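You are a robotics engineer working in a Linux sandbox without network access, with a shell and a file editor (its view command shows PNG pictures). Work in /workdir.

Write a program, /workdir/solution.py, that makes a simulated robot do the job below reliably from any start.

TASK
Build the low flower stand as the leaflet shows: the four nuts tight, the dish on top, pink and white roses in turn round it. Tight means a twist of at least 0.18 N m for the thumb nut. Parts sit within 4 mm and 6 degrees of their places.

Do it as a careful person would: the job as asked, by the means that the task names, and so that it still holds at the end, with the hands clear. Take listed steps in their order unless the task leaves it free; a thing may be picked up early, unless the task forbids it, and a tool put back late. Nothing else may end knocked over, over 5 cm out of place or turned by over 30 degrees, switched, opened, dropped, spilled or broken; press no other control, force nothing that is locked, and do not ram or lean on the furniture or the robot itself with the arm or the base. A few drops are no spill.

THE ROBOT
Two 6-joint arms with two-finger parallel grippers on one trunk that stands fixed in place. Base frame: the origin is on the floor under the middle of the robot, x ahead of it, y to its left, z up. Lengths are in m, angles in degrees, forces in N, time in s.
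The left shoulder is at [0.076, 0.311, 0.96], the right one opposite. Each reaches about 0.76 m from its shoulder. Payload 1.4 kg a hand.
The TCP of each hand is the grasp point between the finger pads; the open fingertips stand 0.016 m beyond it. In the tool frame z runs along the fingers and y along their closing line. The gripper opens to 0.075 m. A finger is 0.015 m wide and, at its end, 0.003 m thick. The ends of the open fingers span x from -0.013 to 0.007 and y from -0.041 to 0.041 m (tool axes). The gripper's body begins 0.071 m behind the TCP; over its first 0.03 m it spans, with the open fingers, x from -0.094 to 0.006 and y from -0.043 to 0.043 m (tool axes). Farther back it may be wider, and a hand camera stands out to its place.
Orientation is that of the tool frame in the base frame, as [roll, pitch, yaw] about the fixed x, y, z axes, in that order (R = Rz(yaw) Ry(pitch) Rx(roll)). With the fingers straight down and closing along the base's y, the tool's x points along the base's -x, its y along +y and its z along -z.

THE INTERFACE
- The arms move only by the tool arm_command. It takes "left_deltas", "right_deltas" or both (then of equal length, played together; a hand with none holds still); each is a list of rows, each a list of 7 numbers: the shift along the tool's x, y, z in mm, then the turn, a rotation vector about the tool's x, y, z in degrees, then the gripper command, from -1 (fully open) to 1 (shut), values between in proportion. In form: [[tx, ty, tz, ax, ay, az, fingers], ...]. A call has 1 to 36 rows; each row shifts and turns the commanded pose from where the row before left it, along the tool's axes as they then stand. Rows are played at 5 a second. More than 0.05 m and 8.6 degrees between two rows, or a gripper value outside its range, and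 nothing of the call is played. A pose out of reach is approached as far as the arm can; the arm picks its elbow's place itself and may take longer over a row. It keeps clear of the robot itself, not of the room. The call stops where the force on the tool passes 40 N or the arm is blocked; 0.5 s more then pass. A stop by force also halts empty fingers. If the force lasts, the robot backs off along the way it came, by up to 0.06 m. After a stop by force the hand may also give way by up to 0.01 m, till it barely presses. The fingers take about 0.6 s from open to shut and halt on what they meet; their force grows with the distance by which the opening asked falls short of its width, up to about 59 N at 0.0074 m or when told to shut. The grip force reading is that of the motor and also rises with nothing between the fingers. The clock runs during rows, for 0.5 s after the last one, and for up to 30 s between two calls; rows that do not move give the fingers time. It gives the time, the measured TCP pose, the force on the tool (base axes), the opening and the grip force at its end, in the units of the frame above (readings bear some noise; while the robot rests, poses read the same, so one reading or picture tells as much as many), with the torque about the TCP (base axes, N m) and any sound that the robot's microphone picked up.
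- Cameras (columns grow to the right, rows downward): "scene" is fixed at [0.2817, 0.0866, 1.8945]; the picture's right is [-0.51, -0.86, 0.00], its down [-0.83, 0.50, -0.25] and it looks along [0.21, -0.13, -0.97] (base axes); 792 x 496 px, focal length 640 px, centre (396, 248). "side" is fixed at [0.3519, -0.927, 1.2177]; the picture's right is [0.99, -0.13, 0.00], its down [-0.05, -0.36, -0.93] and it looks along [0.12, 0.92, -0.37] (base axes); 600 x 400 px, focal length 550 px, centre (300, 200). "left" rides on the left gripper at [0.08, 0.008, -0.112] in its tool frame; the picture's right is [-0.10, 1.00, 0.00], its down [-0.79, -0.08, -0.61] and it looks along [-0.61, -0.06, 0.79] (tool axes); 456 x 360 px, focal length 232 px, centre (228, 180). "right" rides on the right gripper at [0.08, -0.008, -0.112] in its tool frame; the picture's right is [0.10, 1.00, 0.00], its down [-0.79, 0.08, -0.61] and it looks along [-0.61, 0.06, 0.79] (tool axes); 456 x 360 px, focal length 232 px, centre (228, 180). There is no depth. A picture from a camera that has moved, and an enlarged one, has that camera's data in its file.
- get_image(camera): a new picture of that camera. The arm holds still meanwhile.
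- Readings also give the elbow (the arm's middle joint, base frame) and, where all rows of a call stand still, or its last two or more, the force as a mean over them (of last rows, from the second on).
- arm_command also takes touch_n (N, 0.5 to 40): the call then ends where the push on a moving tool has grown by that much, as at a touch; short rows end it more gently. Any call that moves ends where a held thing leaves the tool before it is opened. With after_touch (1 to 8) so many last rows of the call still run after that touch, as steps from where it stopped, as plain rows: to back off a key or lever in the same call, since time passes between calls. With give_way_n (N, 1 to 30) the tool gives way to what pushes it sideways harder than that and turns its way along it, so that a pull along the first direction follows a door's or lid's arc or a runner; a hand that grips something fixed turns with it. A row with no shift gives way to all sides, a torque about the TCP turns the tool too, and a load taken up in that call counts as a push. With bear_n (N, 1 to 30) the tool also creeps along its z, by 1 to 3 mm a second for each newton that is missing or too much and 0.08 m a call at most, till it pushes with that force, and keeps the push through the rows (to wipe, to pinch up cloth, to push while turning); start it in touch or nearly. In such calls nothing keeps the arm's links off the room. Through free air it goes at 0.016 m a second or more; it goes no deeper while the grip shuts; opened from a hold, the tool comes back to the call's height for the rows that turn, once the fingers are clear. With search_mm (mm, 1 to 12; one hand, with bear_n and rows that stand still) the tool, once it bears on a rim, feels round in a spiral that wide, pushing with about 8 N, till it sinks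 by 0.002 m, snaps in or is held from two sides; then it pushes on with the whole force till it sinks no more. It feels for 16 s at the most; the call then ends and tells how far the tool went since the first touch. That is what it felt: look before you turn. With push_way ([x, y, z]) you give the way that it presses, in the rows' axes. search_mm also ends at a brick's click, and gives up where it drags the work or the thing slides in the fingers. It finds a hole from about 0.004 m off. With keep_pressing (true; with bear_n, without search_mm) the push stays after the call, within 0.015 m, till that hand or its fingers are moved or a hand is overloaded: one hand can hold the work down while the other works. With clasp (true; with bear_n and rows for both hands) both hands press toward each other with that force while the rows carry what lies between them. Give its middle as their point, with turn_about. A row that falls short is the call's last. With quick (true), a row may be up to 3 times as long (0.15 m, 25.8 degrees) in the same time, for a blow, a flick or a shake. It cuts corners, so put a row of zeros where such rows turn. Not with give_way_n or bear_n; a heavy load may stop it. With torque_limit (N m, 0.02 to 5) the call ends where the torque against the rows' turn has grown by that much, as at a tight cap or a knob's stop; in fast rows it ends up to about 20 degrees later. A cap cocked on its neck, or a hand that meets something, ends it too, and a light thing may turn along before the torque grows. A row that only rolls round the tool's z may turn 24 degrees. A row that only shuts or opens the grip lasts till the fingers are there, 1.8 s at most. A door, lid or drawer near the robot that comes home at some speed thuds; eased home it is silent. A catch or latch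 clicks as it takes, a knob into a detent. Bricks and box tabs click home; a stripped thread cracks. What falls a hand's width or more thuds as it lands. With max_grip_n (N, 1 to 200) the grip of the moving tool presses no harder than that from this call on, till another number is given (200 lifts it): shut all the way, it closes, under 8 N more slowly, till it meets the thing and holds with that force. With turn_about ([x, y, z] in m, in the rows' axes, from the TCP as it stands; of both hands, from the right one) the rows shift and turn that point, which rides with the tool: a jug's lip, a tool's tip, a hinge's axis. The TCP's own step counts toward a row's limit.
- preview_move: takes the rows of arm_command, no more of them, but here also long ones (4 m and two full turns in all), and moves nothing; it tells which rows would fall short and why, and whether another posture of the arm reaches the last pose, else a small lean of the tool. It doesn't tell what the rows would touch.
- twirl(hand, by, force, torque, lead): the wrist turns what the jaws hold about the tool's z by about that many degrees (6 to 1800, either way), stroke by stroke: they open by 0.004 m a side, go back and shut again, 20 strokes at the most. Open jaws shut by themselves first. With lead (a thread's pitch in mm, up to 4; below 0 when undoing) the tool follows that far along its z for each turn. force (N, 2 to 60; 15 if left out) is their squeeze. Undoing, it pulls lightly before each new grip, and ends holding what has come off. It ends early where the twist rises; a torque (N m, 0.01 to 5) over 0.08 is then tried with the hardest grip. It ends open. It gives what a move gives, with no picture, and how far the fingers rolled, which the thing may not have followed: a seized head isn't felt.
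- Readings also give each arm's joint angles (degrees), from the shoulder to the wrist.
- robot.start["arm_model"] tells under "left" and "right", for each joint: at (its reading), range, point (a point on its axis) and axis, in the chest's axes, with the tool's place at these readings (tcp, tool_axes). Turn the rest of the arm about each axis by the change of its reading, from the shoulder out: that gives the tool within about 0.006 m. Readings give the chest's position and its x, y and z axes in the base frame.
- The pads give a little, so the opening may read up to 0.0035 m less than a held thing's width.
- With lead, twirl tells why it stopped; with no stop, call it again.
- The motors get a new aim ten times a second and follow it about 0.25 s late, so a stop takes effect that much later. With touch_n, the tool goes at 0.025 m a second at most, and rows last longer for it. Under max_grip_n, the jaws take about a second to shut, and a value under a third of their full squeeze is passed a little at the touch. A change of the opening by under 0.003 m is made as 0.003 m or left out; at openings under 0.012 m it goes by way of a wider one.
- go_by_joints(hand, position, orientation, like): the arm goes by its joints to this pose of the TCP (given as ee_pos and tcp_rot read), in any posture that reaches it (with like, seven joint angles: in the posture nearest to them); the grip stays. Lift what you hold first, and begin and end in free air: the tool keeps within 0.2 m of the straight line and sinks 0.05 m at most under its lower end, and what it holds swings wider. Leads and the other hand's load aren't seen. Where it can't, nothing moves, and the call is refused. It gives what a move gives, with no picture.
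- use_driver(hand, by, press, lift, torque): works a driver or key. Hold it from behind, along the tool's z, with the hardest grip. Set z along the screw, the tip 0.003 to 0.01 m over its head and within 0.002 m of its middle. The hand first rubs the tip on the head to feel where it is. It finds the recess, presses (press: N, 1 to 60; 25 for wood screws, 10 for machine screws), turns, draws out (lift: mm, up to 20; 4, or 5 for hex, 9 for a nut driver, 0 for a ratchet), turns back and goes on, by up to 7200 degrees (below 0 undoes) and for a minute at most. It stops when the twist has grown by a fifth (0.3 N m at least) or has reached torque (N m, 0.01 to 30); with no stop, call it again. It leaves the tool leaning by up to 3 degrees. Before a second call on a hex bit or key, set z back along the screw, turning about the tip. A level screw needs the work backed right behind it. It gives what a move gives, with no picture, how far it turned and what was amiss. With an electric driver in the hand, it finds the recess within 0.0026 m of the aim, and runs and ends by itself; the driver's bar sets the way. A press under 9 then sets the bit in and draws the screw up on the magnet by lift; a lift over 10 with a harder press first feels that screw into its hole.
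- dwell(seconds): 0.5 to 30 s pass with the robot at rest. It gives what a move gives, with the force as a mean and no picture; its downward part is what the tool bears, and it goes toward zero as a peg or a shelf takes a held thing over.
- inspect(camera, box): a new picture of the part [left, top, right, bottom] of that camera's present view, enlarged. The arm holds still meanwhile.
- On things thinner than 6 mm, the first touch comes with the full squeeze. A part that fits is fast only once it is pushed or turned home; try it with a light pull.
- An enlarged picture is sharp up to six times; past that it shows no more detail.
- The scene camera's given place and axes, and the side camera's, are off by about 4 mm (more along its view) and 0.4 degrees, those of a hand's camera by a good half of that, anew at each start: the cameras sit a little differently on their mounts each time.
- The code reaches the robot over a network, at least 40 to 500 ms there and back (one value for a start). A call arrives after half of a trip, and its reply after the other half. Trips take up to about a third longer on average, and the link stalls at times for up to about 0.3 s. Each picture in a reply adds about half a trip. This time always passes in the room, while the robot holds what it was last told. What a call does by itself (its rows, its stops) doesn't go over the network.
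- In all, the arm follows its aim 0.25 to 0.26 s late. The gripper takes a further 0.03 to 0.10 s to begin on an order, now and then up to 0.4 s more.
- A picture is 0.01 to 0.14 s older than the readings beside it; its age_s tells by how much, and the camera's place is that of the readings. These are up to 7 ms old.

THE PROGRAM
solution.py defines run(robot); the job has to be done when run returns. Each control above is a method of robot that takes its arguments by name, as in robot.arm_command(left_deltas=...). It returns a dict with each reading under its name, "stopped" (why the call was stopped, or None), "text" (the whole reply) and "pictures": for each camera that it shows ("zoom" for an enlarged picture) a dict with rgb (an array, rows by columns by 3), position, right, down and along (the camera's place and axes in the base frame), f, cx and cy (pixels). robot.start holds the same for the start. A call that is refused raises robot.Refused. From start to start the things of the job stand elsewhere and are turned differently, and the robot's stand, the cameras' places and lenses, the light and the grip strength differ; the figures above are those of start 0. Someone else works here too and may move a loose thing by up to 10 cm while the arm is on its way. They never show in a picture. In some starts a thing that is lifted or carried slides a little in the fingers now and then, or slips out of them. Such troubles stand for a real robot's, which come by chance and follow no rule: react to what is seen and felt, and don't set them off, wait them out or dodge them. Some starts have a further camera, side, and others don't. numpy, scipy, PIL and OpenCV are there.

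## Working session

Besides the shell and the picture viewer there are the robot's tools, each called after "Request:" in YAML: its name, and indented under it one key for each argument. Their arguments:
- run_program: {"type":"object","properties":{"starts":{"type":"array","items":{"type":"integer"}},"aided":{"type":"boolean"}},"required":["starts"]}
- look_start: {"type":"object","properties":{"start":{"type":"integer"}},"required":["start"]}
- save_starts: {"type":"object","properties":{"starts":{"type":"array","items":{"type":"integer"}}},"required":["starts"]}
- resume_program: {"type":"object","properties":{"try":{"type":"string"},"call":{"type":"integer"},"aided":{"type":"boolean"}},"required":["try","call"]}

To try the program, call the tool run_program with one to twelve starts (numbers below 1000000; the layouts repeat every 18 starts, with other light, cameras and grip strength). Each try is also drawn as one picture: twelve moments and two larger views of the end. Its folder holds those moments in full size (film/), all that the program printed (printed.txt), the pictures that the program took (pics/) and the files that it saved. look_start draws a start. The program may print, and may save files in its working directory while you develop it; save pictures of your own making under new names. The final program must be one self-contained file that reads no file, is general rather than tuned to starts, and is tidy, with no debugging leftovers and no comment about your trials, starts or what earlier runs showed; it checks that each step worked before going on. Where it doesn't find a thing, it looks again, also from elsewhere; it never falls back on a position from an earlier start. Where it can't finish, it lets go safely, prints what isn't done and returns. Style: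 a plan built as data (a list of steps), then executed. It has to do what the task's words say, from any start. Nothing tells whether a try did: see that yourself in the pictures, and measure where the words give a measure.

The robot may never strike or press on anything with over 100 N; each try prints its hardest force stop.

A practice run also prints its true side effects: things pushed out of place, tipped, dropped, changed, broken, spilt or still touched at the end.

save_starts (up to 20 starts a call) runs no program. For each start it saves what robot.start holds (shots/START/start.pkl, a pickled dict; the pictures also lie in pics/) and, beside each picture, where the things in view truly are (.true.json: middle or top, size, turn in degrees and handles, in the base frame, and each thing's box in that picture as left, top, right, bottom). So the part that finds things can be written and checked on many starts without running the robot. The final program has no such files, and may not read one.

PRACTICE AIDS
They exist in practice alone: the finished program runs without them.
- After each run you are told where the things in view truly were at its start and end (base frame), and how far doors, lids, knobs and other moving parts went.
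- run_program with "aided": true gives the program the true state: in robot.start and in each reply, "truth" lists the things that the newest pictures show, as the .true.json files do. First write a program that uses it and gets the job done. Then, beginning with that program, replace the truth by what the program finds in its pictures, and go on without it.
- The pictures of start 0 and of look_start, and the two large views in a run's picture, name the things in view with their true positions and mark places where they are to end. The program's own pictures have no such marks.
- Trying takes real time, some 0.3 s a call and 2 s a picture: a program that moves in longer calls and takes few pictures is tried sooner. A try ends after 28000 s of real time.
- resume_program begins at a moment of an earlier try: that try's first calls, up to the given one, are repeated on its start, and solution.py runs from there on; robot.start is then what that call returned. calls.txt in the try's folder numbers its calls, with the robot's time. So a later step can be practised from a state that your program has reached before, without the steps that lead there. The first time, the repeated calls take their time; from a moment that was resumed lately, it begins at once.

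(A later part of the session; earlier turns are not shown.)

```bash
cd /workdir; cat dev/arm.py dev/geo.py dev/chain.py
```

```text
# ---------------------------------------------------------------- an arm

STIFFNESS = np.array([75.0, 75.0, 75.0, 10.0, 10.0, 10.0])
FRICTION = np.array([0.25, 0.8, 0.6, 0.65, 0.35, 0.45]) * DEG
SHIVER = FRICTION * [1, 1, -1, 1, -1, 1]
LINK_WEIGHTS = [14.0, 10.0, 4.5, 4.0, 6.0]
WIDE = 75 * MM
WANDER = doubt(1.0, 0.15)


class Trouble(Exception):
    """A step did not work."""


class Arm:
    """Moves one arm, and learns from pictures how far its hand lies from where the motors put it."""

    def __init__(self, robot, side):
        self.robot, self.side, self.sign = robot, side, 1 if side == "left" else -1
        self.chain = Chain(robot.start["arm_model"][side], np.array(robot.start["chest position"]))
        # joint offsets, sag of three joints for each N m, shift of the shoulder, wander of the hand
        self.errors = np.zeros(18)
        self.doubt = block_diag(np.diag(np.array([0.7, 1, 1, 2.5, 2, 2.5, 0.08, 0.15, 0.4]) * DEG) ** 2,
                                np.eye(3) * (7 * MM) ** 2, WANDER)
        self.hand = Body(side + " hand", None, np.eye(4), margin=1 * MM)
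        self.links = Body(side + " arm", None, np.eye(4), margin=8 * MM)
        self.bodies = [self.hand, self.links]
        self.held, self.load, self.trim, self.q, self.fingers = None, 0.0, np.zeros(6), None, -1.0
        self.note(robot.start)
        mount = inv(self.reading) @ camera_pose(robot.start["pictures"][side])
        self.camera = Body(side, None, self.hand.T @ mount, self.hand)
        self.rest = hand(self.sign * 50 * DEG, 70 * DEG, (0.27, self.sign * 0.54, 1.1))
        self.aim, self.in_step, self.rows = self.q, False, []
        self.draw_links()

    def note(self, reply):
        """Take in the readings of a reply."""
        self.reading = pose(Rotation.from_euler("xyz", reply[self.side + "_tcp_rot"], degrees=True).as_matrix(),
                            reply[self.side + "_ee_pos"])
        q = self.chain.angles(self.reading)
        keep = np.ones(18)
        keep[12:] = 0.97 * math.exp(-norm(q - self.q) / 0.3) if self.q is not None else 0
        self.errors *= keep
        self.doubt *= np.outer(keep, keep)
        self.doubt[12:, 12:] += (1 - keep[-1] ** 2) * WANDER
        self.q, self.opening = q, reply[self.side + "_opening"]
        self.wrench = np.concatenate([reply[self.side + "_contact_force"], reply[self.side + "_ft_torque"]])
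        self.hand.shape, self.hand.T = gripper_shape(round(self.opening / MM)), self.pose_at(q)

    def balls(self, q):
        """Middles and radii of balls that cover the links and the camera, in the base frame."""
        (_, shoulder, elbow, pitch, wrist, _, tcp), axes, R = self.chain.frames(q + self.errors[:6])
        eye, strut = self.camera.seat[:3, 3] - 12 * MM * self.camera.seat[:3, 2], np.array([-0.02, 0, -0.121])
        rows = [(shoulder + s * (elbow - shoulder), 0.05) for s in (0.2, 0.4, 0.6, 0.8, 1)]
        rows += [(elbow + s * (pitch - elbow), 0.05) for s in (0.2, 0.4, 0.6, 0.8, 1)]
        rows += [(wrist, 0.04), (wrist + 0.06 * axes[4], 0.045), (wrist + 0.045 * R[:, 2], 0.04), (tcp + R @ eye, 0.016)]
        rows += [(tcp + R @ (strut + s * (eye - strut)), 0.008) for s in np.linspace(0, 0.85, 7)]
        return np.array([p for p, _ in rows]) + self.errors[9:12], np.array([r for _, r in rows])

    def draw_links(self):
        self.links.shape = Shape()
        for middle, radius in zip(*self.balls(self.q)):
            self.links.shape.ball(middle, radius)

    def burden(self, q):
        """The torques that gravity puts on the shoulder, elbow and wrist."""
        points, axes, _ = self.chain.frames(q)
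        middles = np.vstack([(points[1:4] + points[2:5]) / 2, points[4], (points[5] + points[6]) / 2, points[6]])
        weights = np.array(LINK_WEIGHTS + [self.load])
        return np.array([weights[j - 1:] @ (middles[j - 1:] - points[j]) @ np.cross(axes[j], UP) for j in (1, 2, 3)])

    def pose_at(self, q):
        """Where the hand truly is when the motors read q."""
        q = q + self.errors[:6] + np.pad(self.errors[6:9] * self.burden(q), (1, 2))
        return nudged(shifted(self.chain.tool(q), self.errors[9:12]), self.errors[12:])

    def solve(self, T):
        """The readings at which the hand truly is at T."""
        q = self.chain.angles(nudged(shifted(T, -self.errors[9:12]), -self.errors[12:])) - self.errors[:6]
        return q - np.pad(self.errors[6:9] * self.burden(q), (1, 2))

    def sway(self):
        """How the hand's pose changes with the errors."""
        J = self.chain.jacobian(self.q + self.errors[:6])
        return np.hstack([J, J[:, 1:4] * self.burden(self.q), np.eye(6)[:, :3], np.eye(6)])

    def hand_doubt(self):
        return self.sway() @ self.doubt @ self.sway().T

    def learn(self):
        """Take over the pose and the doubt that a fit has given the hand."""
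        before = self.hand_doubt()
        gain = self.doubt @ self.sway().T @ np.linalg.inv(before)
        self.errors += gain @ twist_to(self.pose_at(self.q), self.hand.T)
        self.doubt -= gain @ (before - self.hand.doubt) @ gain.T
        self.doubt[12:, 12:] += doubt(0.3, 0.06)
        self.hand.T = self.pose_at(self.q)
        self.draw_links()

    def offset(self, q, force=(0, 0, 0)):
        """How far past q the motors must aim to bear the load and to push with that force."""
        return self.trim + self.chain.jacobian(q)[:3].T @ (self.load * UP + force) / STIFFNESS

    def bear(self, steps, point, dither=1.0, **options):
        """Go through (hand pose, force) steps, pushing at a point of the tool frame and shivering against the friction."""
        aims = []
        for i, (T, force) in enumerate(steps):
            q = self.solve(T)
            J = self.chain.jacobian(q, apply(self.chain.tool(q), point))
            aims.append(q + self.offset(q) + 1.1 * J[:3].T @ force / STIFFNESS + (-1) ** i * dither * SHIVER)
        return self.play(aims, **options)

    def play(self, aims, later=False, **options):
        """Send the motors through these aims, now or with the next ones. Returns why they were stopped, if they were."""
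        here = self.chain.tool(self.aim)
        for aim in np.clip(aims, *(self.chain.limits + [1 * DEG, -1 * DEG]).T):
            steps = twist_to(here, self.chain.tool(aim))
            n = int(max(norm(steps[:3]) / 0.046, norm(steps[3:]) / (8.1 * DEG)) / (3 if options.get("quick") else 1)) + 1
            for k in range(1, n + 1):
                there = self.chain.tool(self.aim + (aim - self.aim) * k / n)
                step, here = inv(here) @ there, there
                self.rows.append([*(step[:3, 3] / MM).round(6).tolist(), *(rotvec(step[:3, :3]) / DEG).round(6).tolist(), self.fingers])
            self.aim = aim
        while self.rows and not later:
            rows, self.rows = self.rows[:36], self.rows[36:]
            self.reply = self.robot.arm_command(**{self.side + "_deltas": rows}, **options)
            self.note(self.reply)
            self.draw_links()
            stop = self.reply["stopped"] or next((key for key in self.reply if "out of reach" in key), None)
            if stop:
                self.aim, self.in_step, self.rows = self.q, False, []
            if self.held and (self.opening < self.width - 4 * MM or "left the tool" in str(stop)):
                part, self.rows = self.held, []
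                self.release(None)
                part.lost = True
                raise Trouble(f"the {part.name} has slipped out of the fingers")
            if stop:
                return stop
        return None

    def get_in_step(self):
        """Rows are relative, so after a stop the motors' aim is set anew to a known one."""
        if not self.in_step:
            aim = self.q + self.offset(self.q)
            T = self.chain.tool(aim)
            self.note(self.robot.go_by_joints(hand=self.side, position=T[:3, 3].tolist(), orientation=Rotation.from_matrix(
                T[:3, :3]).as_euler("xyz", degrees=True).tolist()))
            self.aim, self.in_step = aim, True

    def follow(self, path, pace=0.03, force=(0, 0, 0), **options):
        """Go along joint poses, easing in and out, at up to pace m a row and ahead of the friction."""
        path = np.array(path)
        tools = [self.chain.tool(q) for q in path]
        steps = np.array([twist_to(a, b) for a, b in zip(tools, tools[1:])])
        lengths = np.cumsum(np.concatenate([[0], np.hypot(norm(steps[:, :3]), 0.25 * norm(steps[:, 3:])) + 1e-9]))
        n = int(1.25 * lengths[-1] / pace) + 2
        s = np.linspace(0, 1, n + 1)
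        s = (s - 0.09 * np.sin(2 * math.pi * s)) * lengths[-1]
        qs = np.column_stack([np.interp(s, lengths, path[:, j]) for j in range(6)])
        ahead = FRICTION * np.tanh(np.diff(qs, axis=0) * min(n, 6) / (0.25 * DEG))
        return self.play([q + self.offset(q, force) + lead for q, lead in zip(qs[1:], ahead)], **options)

    def line(self, start, end):
        steps = twist_to(start, end)
        n = int(norm(steps[:3]) / 0.01 + norm(steps[3:]) / 0.05) + 2
        return [self.solve(nudged(start, s * steps)) for s in np.linspace(0, 1, n)]

    def glide(self, T, pace=0.008, **options):
        return self.follow(self.line(self.hand.T, T), pace, **options)

    def shiver(self, q, force=(0, 0, 0), size=1.6, rows=10):
        """Come to rest at q by a dying shiver, which leaves no joint stuck far from its aim."""
        aim = q + self.offset(q, force)
        return self.play([aim + (-1) ** i * a * SHIVER for i, a in enumerate(np.linspace(size, 0.3, rows))] + [aim])

    def settle(self, T, within=1.0 * MM, tries=4, centre=np.eye(4)):
        """Bring the hand to T in free air."""
        q = self.solve(T)
        for _ in range(tries):
            miss = twist_to(self.hand.T @ centre, T @ centre)
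            LOG('   settle', miss / U)
            if math.hypot(norm(miss[:2]), 0.3 * miss[2]) < within and norm(miss[3:]) < 0.7 * DEG:
                break
            self.shiver(q)
            self.learn_trim(q)

    def learn_trim(self, q):
        self.trim = np.clip(self.trim + 0.5 * (q - self.q), -2 * FRICTION, 2 * FRICTION)

    def open_to(self, opening, later=False):
        self.get_in_step()
        self.fingers = float(np.clip(1 - 2 * opening / WIDE, -1, 1))
        self.play([self.aim], later)

    def shut(self, force):
        self.fingers = 1.0
        self.play([self.q + self.offset(self.q)] * 3, max_grip_n=force)

    def carry(self, part, weight):
        part.ride(self.hand)
        self.held, self.load, self.width = part, weight, self.opening

    def release(self, holder):
        self.held.ride(holder)
        self.held, self.load = None, 0.0
import collections
import copy
import functools
import itertools
import math

import cv2
import numpy as np
from scipy.linalg import block_diag
from scipy.spatial import ConvexHull
from scipy.spatial.transform import Rotation

MM = 0.001
DEG = math.pi / 180
UP = np.array([0.0, 0.0, 1.0])


# ---------------------------------------------------------------- poses

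def rot(vector):
    return cv2.Rodrigues(np.asarray(vector, float))[0]


def rotvec(R):
    sine = np.array([R[2, 1] - R[1, 2], R[0, 2] - R[2, 0], R[1, 0] - R[0, 1]]) / 2
    size, cosine = math.sqrt(sine @ sine), (R[0, 0] + R[1, 1] + R[2, 2] - 1) / 2
    if cosine < -0.9:
        return Rotation.from_matrix(R).as_rotvec()
    return sine * (math.atan2(size, cosine) / size if size > 1e-9 else 1.0)


def pose(R, p):
    T = np.eye(4)
    T[:3, :3], T[:3, 3] = R, p
    return T


def upright(p, yaw=0.0):
    return pose(rot(UP * yaw), p)


def spun(T, degrees):
    return T @ upright((0, 0, 0), degrees * DEG)


def inv(T):
    return pose(T[:3, :3].T, -T[:3, :3].T @ T[:3, 3])


def apply(T, points):
    return np.asarray(points, float) @ T[:3, :3].T + T[:3, 3]


def shifted(T, step):
    return pose(T[:3, :3], T[:3, 3] + step)


def nudged(T, twist):
    """T shifted by twist[:3] and turned about its own origin by twist[3:], in base axes."""
    return pose(rot(twist[3:]) @ T[:3, :3], T[:3, 3] + twist[:3])


def twist_to(A, B):
    return np.concatenate([B[:3, 3] - A[:3, 3], rotvec(B[:3, :3] @ A[:3, :3].T)])


def yaw_of(T):
    return math.atan2(T[1, 0], T[0, 0])


def lean_of(T):
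    return math.acos(min(1.0, T[2, 2]))


def wrap(angle, period=2 * math.pi):
    return (angle + period / 2) % period - period / 2


def norm(v):
    return np.linalg.norm(v, axis=-1)


def unit(v):
    return v / np.maximum(norm(v), 1e-12)[..., None]


def heading(angle):
    return np.array([math.cos(angle), math.sin(angle), 0.0])


# ---------------------------------------------------------------- kinematics

JOINTS = [0, 1, 3, 4, 5, 6]
AXES = np.eye(3)[[2, 1, 1, 1, 2, 0]]
STRAIGHT = np.array([0, 0, 90, 0, 90, 0]) * DEG


def hand(azimuth, tilt, p):
    """A tool pose whose fingers close level and lean by tilt from straight down toward azimuth."""
    return pose(rot(UP * azimuth) @ rot([0, -tilt, 0]) @ np.diag([-1.0, 1.0, -1.0]), p)


def turned(axis, angle):
    c, s = math.cos(angle), math.sin(angle)
    if axis[2]:
        return np.array([[c, -s, 0], [s, c, 0], [0, 0, 1]])
    if axis[1]:
        return np.array([[c, 0, s], [0, 1, 0], [-s, 0, c]])
    return np.array([[1, 0, 0], [0, c, -s], [0, s, c]])


class Chain:
    """An arm's links. Angles count from the posture with the forearm and the fingers straight ahead."""

    def __init__(self, model, chest):
        points, axes = np.array(model["point"])[JOINTS] + chest, unit(np.array(model["axis"])[JOINTS])
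        T = np.eye(4)
        for i, change in enumerate(STRAIGHT - np.array(model["at"])[JOINTS] * DEG):
            R = rot(axes[i] * change)
            joint = pose(R, points[i] - R @ points[i])
            points[i], axes[i] = apply(T, points[i]), T[:3, :3] @ axes[i]
            T = T @ joint
        tcp = apply(T, np.array(model["tcp"]) + chest)
        self.signs = np.round((axes * AXES).sum(1))
        self.limits = np.sort((np.array(model["range"])[JOINTS] * DEG - STRAIGHT[:, None]) * self.signs[:, None])
        points[0, 2], points[:, 1], points[4, 2] = points[1, 2], points[0, 1], points[5, 2]
        points[5] = points[4]
        self.origin = points[0]
        self.links = np.diff(np.vstack([points, tcp]), axis=0)
        self.ahead = hand(0, math.pi / 2, np.zeros(3))[:3, :3]

    def frames(self, q):
        """The joints' places followed by the TCP, the joints' axes, and the tool's axes."""
        R, points, axes = np.eye(3), [self.origin], []
        for axis, angle, link in zip(AXES, q, self.links):
            R = R @ turned(axis, angle)
            axes.append(R @ axis)
            points.append(points[-1] + R @ link)
        return np.array(points), np.array(axes), R @ self.ahead

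    def tool(self, q):
        points, _, R = self.frames(q)
        return pose(R, points[-1])

    def jacobian(self, q, point=None):
        points, axes, _ = self.frames(q)
        return np.vstack([np.cross(axes, (points[-1] if point is None else point) - points[:-1]).T, axes.T])

    def angles(self, T):
        """The elbow-up joint angles for a tool pose; the elbow is straight if it lies too far."""
        R = T[:3, :3] @ self.ahead.T
        wrist = T[:3, 3] - R @ self.links[5] - self.origin
        swing = math.atan2(wrist[1], wrist[0])
        R = turned(AXES[0], -swing) @ R
        pitch, yaw = math.atan2(-R[2, 0], R[0, 0]), math.asin(max(-1, min(1, R[1, 0])))
        reach = (complex(math.hypot(wrist[0], wrist[1]) - self.links[0, 0], -wrist[2])
                 - complex(self.links[3, 0], -self.links[3, 2]) * complex(math.cos(pitch), math.sin(pitch)))
        upper, fore = (complex(link[0], -link[2]) for link in self.links[1:3])
        cosine = (abs(reach) ** 2 - abs(upper) ** 2 - abs(fore) ** 2) / (2 * abs(upper * fore))
        elbow = math.acos(max(-1, min(1, cosine))) - np.angle(fore / upper)
        shoulder = np.angle(reach / (upper + fore * complex(math.cos(elbow), math.sin(elbow))))
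        return np.array([swing, shoulder, elbow, wrap(pitch - shoulder - elbow), yaw, math.atan2(-R[1, 2], R[1, 1])])

    def leeway(self, q):
        """The least angle between a joint and its end, or between the elbow and its stretched state."""
        stretched = -math.atan2(self.links[2, 0], self.links[2, 2])
        return min((q - self.limits[:, 0]).min(), (self.limits[:, 1] - q).min(), (q[2] - stretched - 14 * DEG) / 2)
```

```bash
cd /workdir; cat dev/vis.py
```

```text
# ---------------------------------------------------------------- shapes

CORNERS = [(1, 1), (-1, 1), (-1, -1), (1, -1)]
FACETS = unit(np.array([way for way in itertools.product((-1.0, 0.0, 1.0), repeat=3) if any(way)]))


class Shape:
    """Edges that a camera can see, and convex lumps that hide edges and stand in the way."""

    def __init__(self):
        self.lines, self.rings, self.skins, self.lumps, self.hulls = [], [], [], [], []

    def lump(self, corners):
        corners = np.asarray(corners, float)
        planes = np.unique(ConvexHull(corners).equations.round(7), axis=0)
        middle = (corners.min(0) + corners.max(0)) / 2
        self.lumps.append((planes, middle, norm(corners - middle).max()))
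        self.hulls.append(corners[ConvexHull(corners).simplices])
        return self

    def ball(self, middle, radius):
        self.lumps.append((np.column_stack([FACETS, -FACETS @ middle - radius]), middle, 1.15 * radius))
        return self

    def square(self, x, y, z, half_x, half_y):
        corners = [np.array([x + a * half_x, y + b * half_y, z]) for a, b in CORNERS]
        self.lines += [(corners[i - 1], corners[i]) for i in range(4)]
        return corners

    def box(self, x, y, half_x, half_y, low, high):
        below, above = (self.square(x, y, z, half_x, half_y) for z in (low, high))
        self.lines += list(zip(below, above))
        return self.lump(below + above)

    def ring(self, x, y, z, radius):
        self.rings.append((np.array([x, y, z]), radius))
        return self

    def lathe(self, profile, x=0.0, y=0.0, outline=True):
        """A convex solid of revolution; the profile lists (radius, height) from below."""
        if outline:
            self.skins += [(np.array([x, y, 0.0]), a, b) for a, b in zip(profile, profile[1:])]
        angles = np.arange(16) * math.pi / 8
        return self.lump([(x + r * math.cos(a), y + r * math.sin(a), z) for r, z in profile for a in angles])

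    def edges(self, eye, step):
        """Points on the edges as seen from eye, about step apart, and their directions."""
        points, ways = [np.zeros((0, 3))], [np.zeros((0, 3))]

        def spread(length, least=2):
            n = int(np.clip(round(length / step), least, 48))
            return (np.arange(n) + 0.5) / n

        for a, b in self.lines:
            s = 0.1 + 0.8 * spread(math.dist(a, b))
            points.append(a + s[:, None] * (b - a))
            ways.append(np.tile(b - a, (len(s), 1)))
        for middle, radius in self.rings:
            s = 2 * math.pi * spread(2 * math.pi * radius, 10)
            points.append(middle + radius * np.stack([np.cos(s), np.sin(s), 0 * s], 1))
            ways.append(np.stack([-np.sin(s), np.cos(s), 0 * s], 1))
        for middle, (r0, z0), (r1, z1) in self.skins:
            e = eye - middle
            cosine = (r0 + (r1 - r0) * (e[2] - z0) / (z1 - z0)) / max(math.hypot(e[0], e[1]), 1e-6)
            if abs(cosine) < 1:
                s = spread(math.hypot(r1 - r0, z1 - z0), 1)
                for sign in (1, -1):
                    out = heading(math.atan2(e[1], e[0]) + sign * math.acos(cosine))
                    a, b = middle + r0 * out + z0 * UP, middle + r1 * out + z1 * UP
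                    points.append(a + s[:, None] * (b - a))
                    ways.append(np.tile(b - a, (len(s), 1)))
        return np.vstack(points), unit(np.vstack(ways))

    def bounds(self):
        """A ball round all the lumps."""
        corners = np.array([middle + sign * radius for _, middle, radius in self.lumps for sign in (1, -1)])
        centre = (corners.min(0) + corners.max(0)) / 2
        return centre, max(math.dist(middle, centre) + radius for _, middle, radius in self.lumps)

    def surface(self):
        """Points all over the lumps, the closer together the smaller the lump."""
        points = []
        for triangles, (_, _, radius) in zip(self.hulls, self.lumps):
            step = np.clip(radius / 4, 5 * MM, 11 * MM)
            spread = [triangles.reshape(-1, 3)]
            for triangle in triangles:
                n = int(norm(triangle - np.roll(triangle, 1, 0)).max() / step) + 1
                spread.append(np.array([(i, j, n - i - j) for i in range(n + 1) for j in range(n + 1 - i)]) @ triangle / n)
            spread = np.vstack(spread)
            points.append(spread[np.unique(np.round(spread / step), axis=0, return_index=True)[1]])
        return np.vstack(points)

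    def hides(self, points, eye, margin=-0.15 * MM):
        hidden = np.zeros(len(points), bool)
        rays = eye - points
        lengths = (rays * rays).sum(1)
        for planes, middle, radius in self.lumps:
            along = np.clip(((middle - points) * rays).sum(1) / lengths, 0, 1)
            near = np.flatnonzero(~hidden & (norm(points + along[:, None] * rays - middle) < radius + abs(margin)))
            if len(near):
                height = points[near] @ planes[:, :3].T + planes[:, 3] - margin
                rate = rays[near] @ planes[:, :3].T
                t = -height / np.where(np.abs(rate) < 1e-12, 1e-12, rate)
                enter = np.where(rate < 0, t, 0).max(1)
                leave = np.where(rate >= 0, t, 1).min(1)
                hidden[near] = np.maximum(enter, 0) < np.minimum(leave, 1)
        return hidden

    def clearance(self, points, beyond):
        """A lower bound of each point's distance from the lumps; a rough one past beyond."""
        gap = np.full(len(points), 1.0)
        for planes, middle, radius in self.lumps:
            rough = norm(points - middle) - radius
            near = rough < beyond
            if near.any():
                rough[near] = np.maximum(rough[near], (points[near] @ planes[:, :3].T + planes[:, 3]).max(1))
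            gap = np.minimum(gap, rough)
        return gap


class Body:
    """A shape at a pose. With a holder it rides on that body."""

    tint, lost = None, False

    def __init__(self, name, shape, T, holder=None, margin=-0.15 * MM):
        self.name, self.shape, self.holder, self.margin = name, shape, holder, margin
        self.T = T

    @property
    def T(self):
        return self.seat if self.holder is None else self.holder.T @ self.seat

    @T.setter
    def T(self, T):
        self.seat = T if self.holder is None else inv(self.holder.T) @ T

    @property
    def p(self):
        return self.T[:3, 3]

    def ride(self, holder):
        T, self.holder = self.T, holder
        self.T = T

    def lineage(self):
        return [self] + (self.holder.lineage() if self.holder else [])


# ---------------------------------------------------------------- pictures

PAD = 120


def camera_pose(picture):
    u, _, v = np.linalg.svd(np.column_stack([picture["right"], picture["down"], picture["along"]]))
    return pose(u @ v, picture["position"])


class View:
    """One picture. Its camera is a Body, shared by all pictures taken from that very place."""

    def __init__(self, picture, camera, screens=()):
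        self.rgb = np.asarray(picture["rgb"], np.float32)
        self.smooth = cv2.GaussianBlur(self.rgb, (0, 0), 0.7)
        self.f, self.centre = picture["f"], np.array([picture["cx"], picture["cy"]]) - 0.5
        self.size = np.array(self.rgb.shape[1::-1])
        self.camera, self.screens, self.maps = camera, list(screens), None

    def project(self, points):
        c = apply(inv(self.camera.T), points)
        return self.centre + self.f * c[..., :2] / np.maximum(c[..., 2:], 1e-3)

    def ray(self, pixel):
        flat = (np.asarray(pixel, float) - self.centre) / self.f
        return np.concatenate([flat, np.ones_like(flat[..., :1])], -1) @ self.camera.T[:3, :3].T

    def on_level(self, pixel, z):
        ray = self.ray(pixel)
        return self.camera.p + ray * (z - self.camera.p[2]) / ray[..., 2:]

    def colours(self, pixels):
        pixels = np.asarray(pixels, np.float32)
        grid = pixels.reshape(pixels.shape[0], -1, 2)
        found = cv2.remap(self.smooth, grid[..., 0], grid[..., 1], cv2.INTER_CUBIC, borderMode=cv2.BORDER_REPLICATE)
        return found.reshape(*pixels.shape[:-1], 3)

    def shows(self, points, bodies, border=4):
        pixels = self.project(points)
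        seen = np.all((pixels > border) & (pixels < self.size - 1 - border), 1)
        seen &= (points - self.camera.p) @ self.camera.T[:3, 2] > 0.02
        for body in itertools.chain(bodies, self.screens):
            if seen.any():
                back = inv(body.T)
                seen[seen] = ~body.shape.hides(apply(back, points[seen]), apply(back, self.camera.p), body.margin)
        return seen

    def outline(self, body, bodies, spacing=6.0):
        """The visible edge points of a body and their directions, in the body's frame."""
        eye = apply(inv(body.T), self.camera.p)
        points, ways = body.shape.edges(eye, spacing * max(norm(eye), 0.1) / self.f)
        keep = norm(np.cross(ways, unit(points - eye))) > 0.15
        keep[keep] = self.shows(apply(body.T, points[keep]), bodies)
        return points[keep], ways[keep]

    def trace(self, body, points, ways):
        """Pixels and edge normals of such points, and how a shift of each point moves its edge."""
        R = self.camera.T[:3, :3]
        world = apply(body.T, points)
        c = (world - self.camera.p) @ R
        flat = c[:, :2] / c[:, 2:]
        d = ways @ body.T[:3, :3].T @ R
        along = unit(d[:, :2] - flat * d[:, 2:])
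        normals = along[:, ::-1] * [1, -1]
        slope = np.column_stack([normals, -(normals * flat).sum(1)]) * (self.f / c[:, 2:]) @ R.T
        return self.centre + self.f * flat, normals, world, slope

    def find_edges(self, pixels, normals, reach):
        """For each pixel, how far along its normal the likeliest edge lies, and how sure that is."""
        offsets = np.arange(-int(2 * reach) - 3, int(2 * reach) + 4) * 1.0
        sideways = np.array([-1.5, 0, 1.5])[None, None, :, None] * (normals[:, ::-1] * [1, -1])[:, None, None]
        profile = self.colours(pixels[:, None, None] + offsets[None, :, None, None] * normals[:, None, None]
                               + sideways).mean(2)
        steep = norm(profile[:, 2:] - profile[:, :-2]) / 2
        before, here, after = steep[:, :-2], steep[:, 1:-1], steep[:, 2:]
        where = offsets[2:-2] + 0.5 * (before - after) / np.minimum(before - 2 * here + after, -1e-6)
        sure = here ** 2 / (here ** 2 + 6.0 ** 2) * ((here >= before) & (here > after) & (here > 2.5))
        best = np.argmax(sure * np.exp(-0.5 * (where / reach) ** 2) * (1 + here / 100), 1)
        rows = np.arange(len(pixels))
        return np.where(sure[rows, best] > 0, where[rows, best], 99.0), sure[rows, best]

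    def edge_maps(self):
        """For twelve directions, how much each pixel looks like an edge with that normal."""
        if self.maps is None:
            dx, dy = (cv2.Sobel(self.smooth, cv2.CV_32F, *d, scale=1 / 8) for d in ((1, 0), (0, 1)))
            xx, xy, yy = (dx * dx).sum(2), (dx * dy).sum(2), (dy * dy).sum(2)
            self.maps = []
            for k in range(12):
                c, s = math.cos(k * math.pi / 12), math.sin(k * math.pi / 12)
                power = np.maximum(c * c * xx + 2 * c * s * xy + s * s * yy, 0)
                fits = power / (power + 8.0 ** 2) * (power / (xx + yy + 1e-3)) ** 3
                fits = cv2.GaussianBlur(fits, (0, 0), 0.8) - 0.7 * cv2.GaussianBlur(fits, (0, 0), 4.0)
                self.maps.append(np.pad(fits, PAD))
        return self.maps

    def best_shift(self, pixels, normals, reach):
        """The shift of up to reach pixels that lays these edges best on the picture's, and its score."""
        reach = int(min(reach, PAD - 20))
        maps = self.edge_maps()
        bins = np.round(np.arctan2(normals[:, 1], normals[:, 0]) * 12 / math.pi).astype(int) % 12
        score = np.zeros((2 * reach + 1, 2 * reach + 1), np.float32)
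        corners = np.clip(np.round(pixels), -19, self.size + 18).astype(int) + PAD - reach
        for k, (x, y) in zip(bins, corners):
            score += maps[k][y:y + 2 * reach + 1, x:x + 2 * reach + 1]
        y, x = np.mgrid[-reach:reach + 1, -reach:reach + 1]
        score *= 1 - 0.15 * (x ** 2 + y ** 2) / reach ** 2
        best = np.unravel_index(np.argmax(score), score.shape)
        return np.array([x[best], y[best]], float), float(score[best])


def doubt(shift, turn, height=None, lean=None):
    """The covariance of a pose in base axes, from standard deviations in mm and degrees."""
    height, lean = shift if height is None else height, turn if lean is None else lean
    return np.diag([shift * MM, shift * MM, height * MM, lean * DEG, lean * DEG, turn * DEG]) ** 2


def fit(views, targets, bodies, free, reaches=(4, 3, 2, 1.5, 1.2, 1.0), first=None):
    """Move the free bodies till the targets' edges lie on those in the views.

    free maps each to the doubt of its first seat. Returns, for each view and target, how many
    edge points are in sight and how many of them were found.
    """
    slots = {body: slice(6 * i, 6 * i + 6) for i, body in enumerate(free)}
    first = first or {body: body.seat for body in free}
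    trust = block_diag(*[np.linalg.inv(covariance) for covariance in free.values()])
    for turn, reach in enumerate(reaches):
        if turn % 2 == 0:
            outlines = {(v, b): v.outline(b, bodies) for v in views for b in targets}
        matches = []
        for (view, body), (points, ways) in outlines.items():
            if len(points):
                pixels, normals, _, _ = view.trace(body, points, ways)
                offsets, sure = view.find_edges(pixels, normals, reach)
                matches.append((view, body, points, ways, pixels + offsets[:, None] * normals, sure))
        for _ in range(2):
            H = trust.copy()
            g = trust @ np.concatenate([twist_to(body.T, body.T @ inv(body.seat) @ first[body]) for body in free])
            counts = {}
            for view, body, points, ways, found, sure in matches:
                pixels, normals, world, slope = view.trace(body, points, ways)
                error = ((found - pixels) * normals).sum(1)
                weight = sure / (1 + (error / (0.5 * reach)) ** 2) ** 2 / 0.7 ** 2
                A = np.zeros((len(points), len(trust)))
                for movers, sign in ((body.lineage(), 1), (view.camera.lineage(), -1)):
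                    for mover in filter(slots.get, movers):
                        A[:, slots[mover]] += sign * np.hstack([slope, np.cross(world - mover.p, slope)])
                H += A.T @ (A * weight[:, None])
                g += A.T @ (weight * error)
                counts[view, body] = (len(points), int(((np.abs(error) < 1.0) & (sure > 0.2)).sum()))
            step = np.linalg.solve(H, g)
            for body, slot in slots.items():
                body.T = nudged(body.T, step[slot])
    covariance = np.linalg.inv(H)
    for body, slot in slots.items():
        body.doubt = covariance[slot, slot]
    return counts


def seek(view, mover, covariance, targets, bodies, reach, guesses=None, tries=1):
    """Move one body till the targets lie on their edges, which may be up to reach pixels from a guess."""
    first, centre, found = mover.seat, mover.p, []
    outlines = [(b, *view.outline(b, bodies, 5.0)) for b in targets]
    if sum(len(points) for _, points, _ in outlines) < 8:
        return 0, 0
    for mover.T in guesses or [mover.T]:
        traces = [view.trace(*outline) for outline in outlines]
        pixels, normals, world = (np.vstack([t[i] for t in traces]) for i in range(3))
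        shift, score = view.best_shift(pixels, normals, reach)
        point, sign = world.mean(0), -1 if mover in view.camera.lineage() else 1
        slopes = (view.project(point + MM * np.eye(3)) - view.project(point)).T / MM
        A = sign * np.hstack([slopes, np.cross(point - centre, slopes)])
        found.append((score, nudged(mover.T, covariance @ A.T @ np.linalg.solve(A @ covariance @ A.T + np.eye(2), shift))))
    results = []
    for _, mover.T in sorted(found, key=lambda f: -f[0])[:tries]:
        counts = fit([view], targets, bodies, {mover: covariance}, (3, 2.5, 2, 1.5, 1.2, 1), {mover: first})
        results.append((tally(counts), mover.seat, mover.doubt))
    count, mover.seat, mover.doubt = max(results, key=lambda r: r[0][1])
    return count


def tally(counts, view=None, body=None):
    """Edge points in sight and edge points found, of one view or body or of all."""
    rows = [n for (v, b), n in counts.items() if view in (None, v) and body in (None, b)]
    return sum(n[0] for n in rows), sum(n[1] for n in rows)
```

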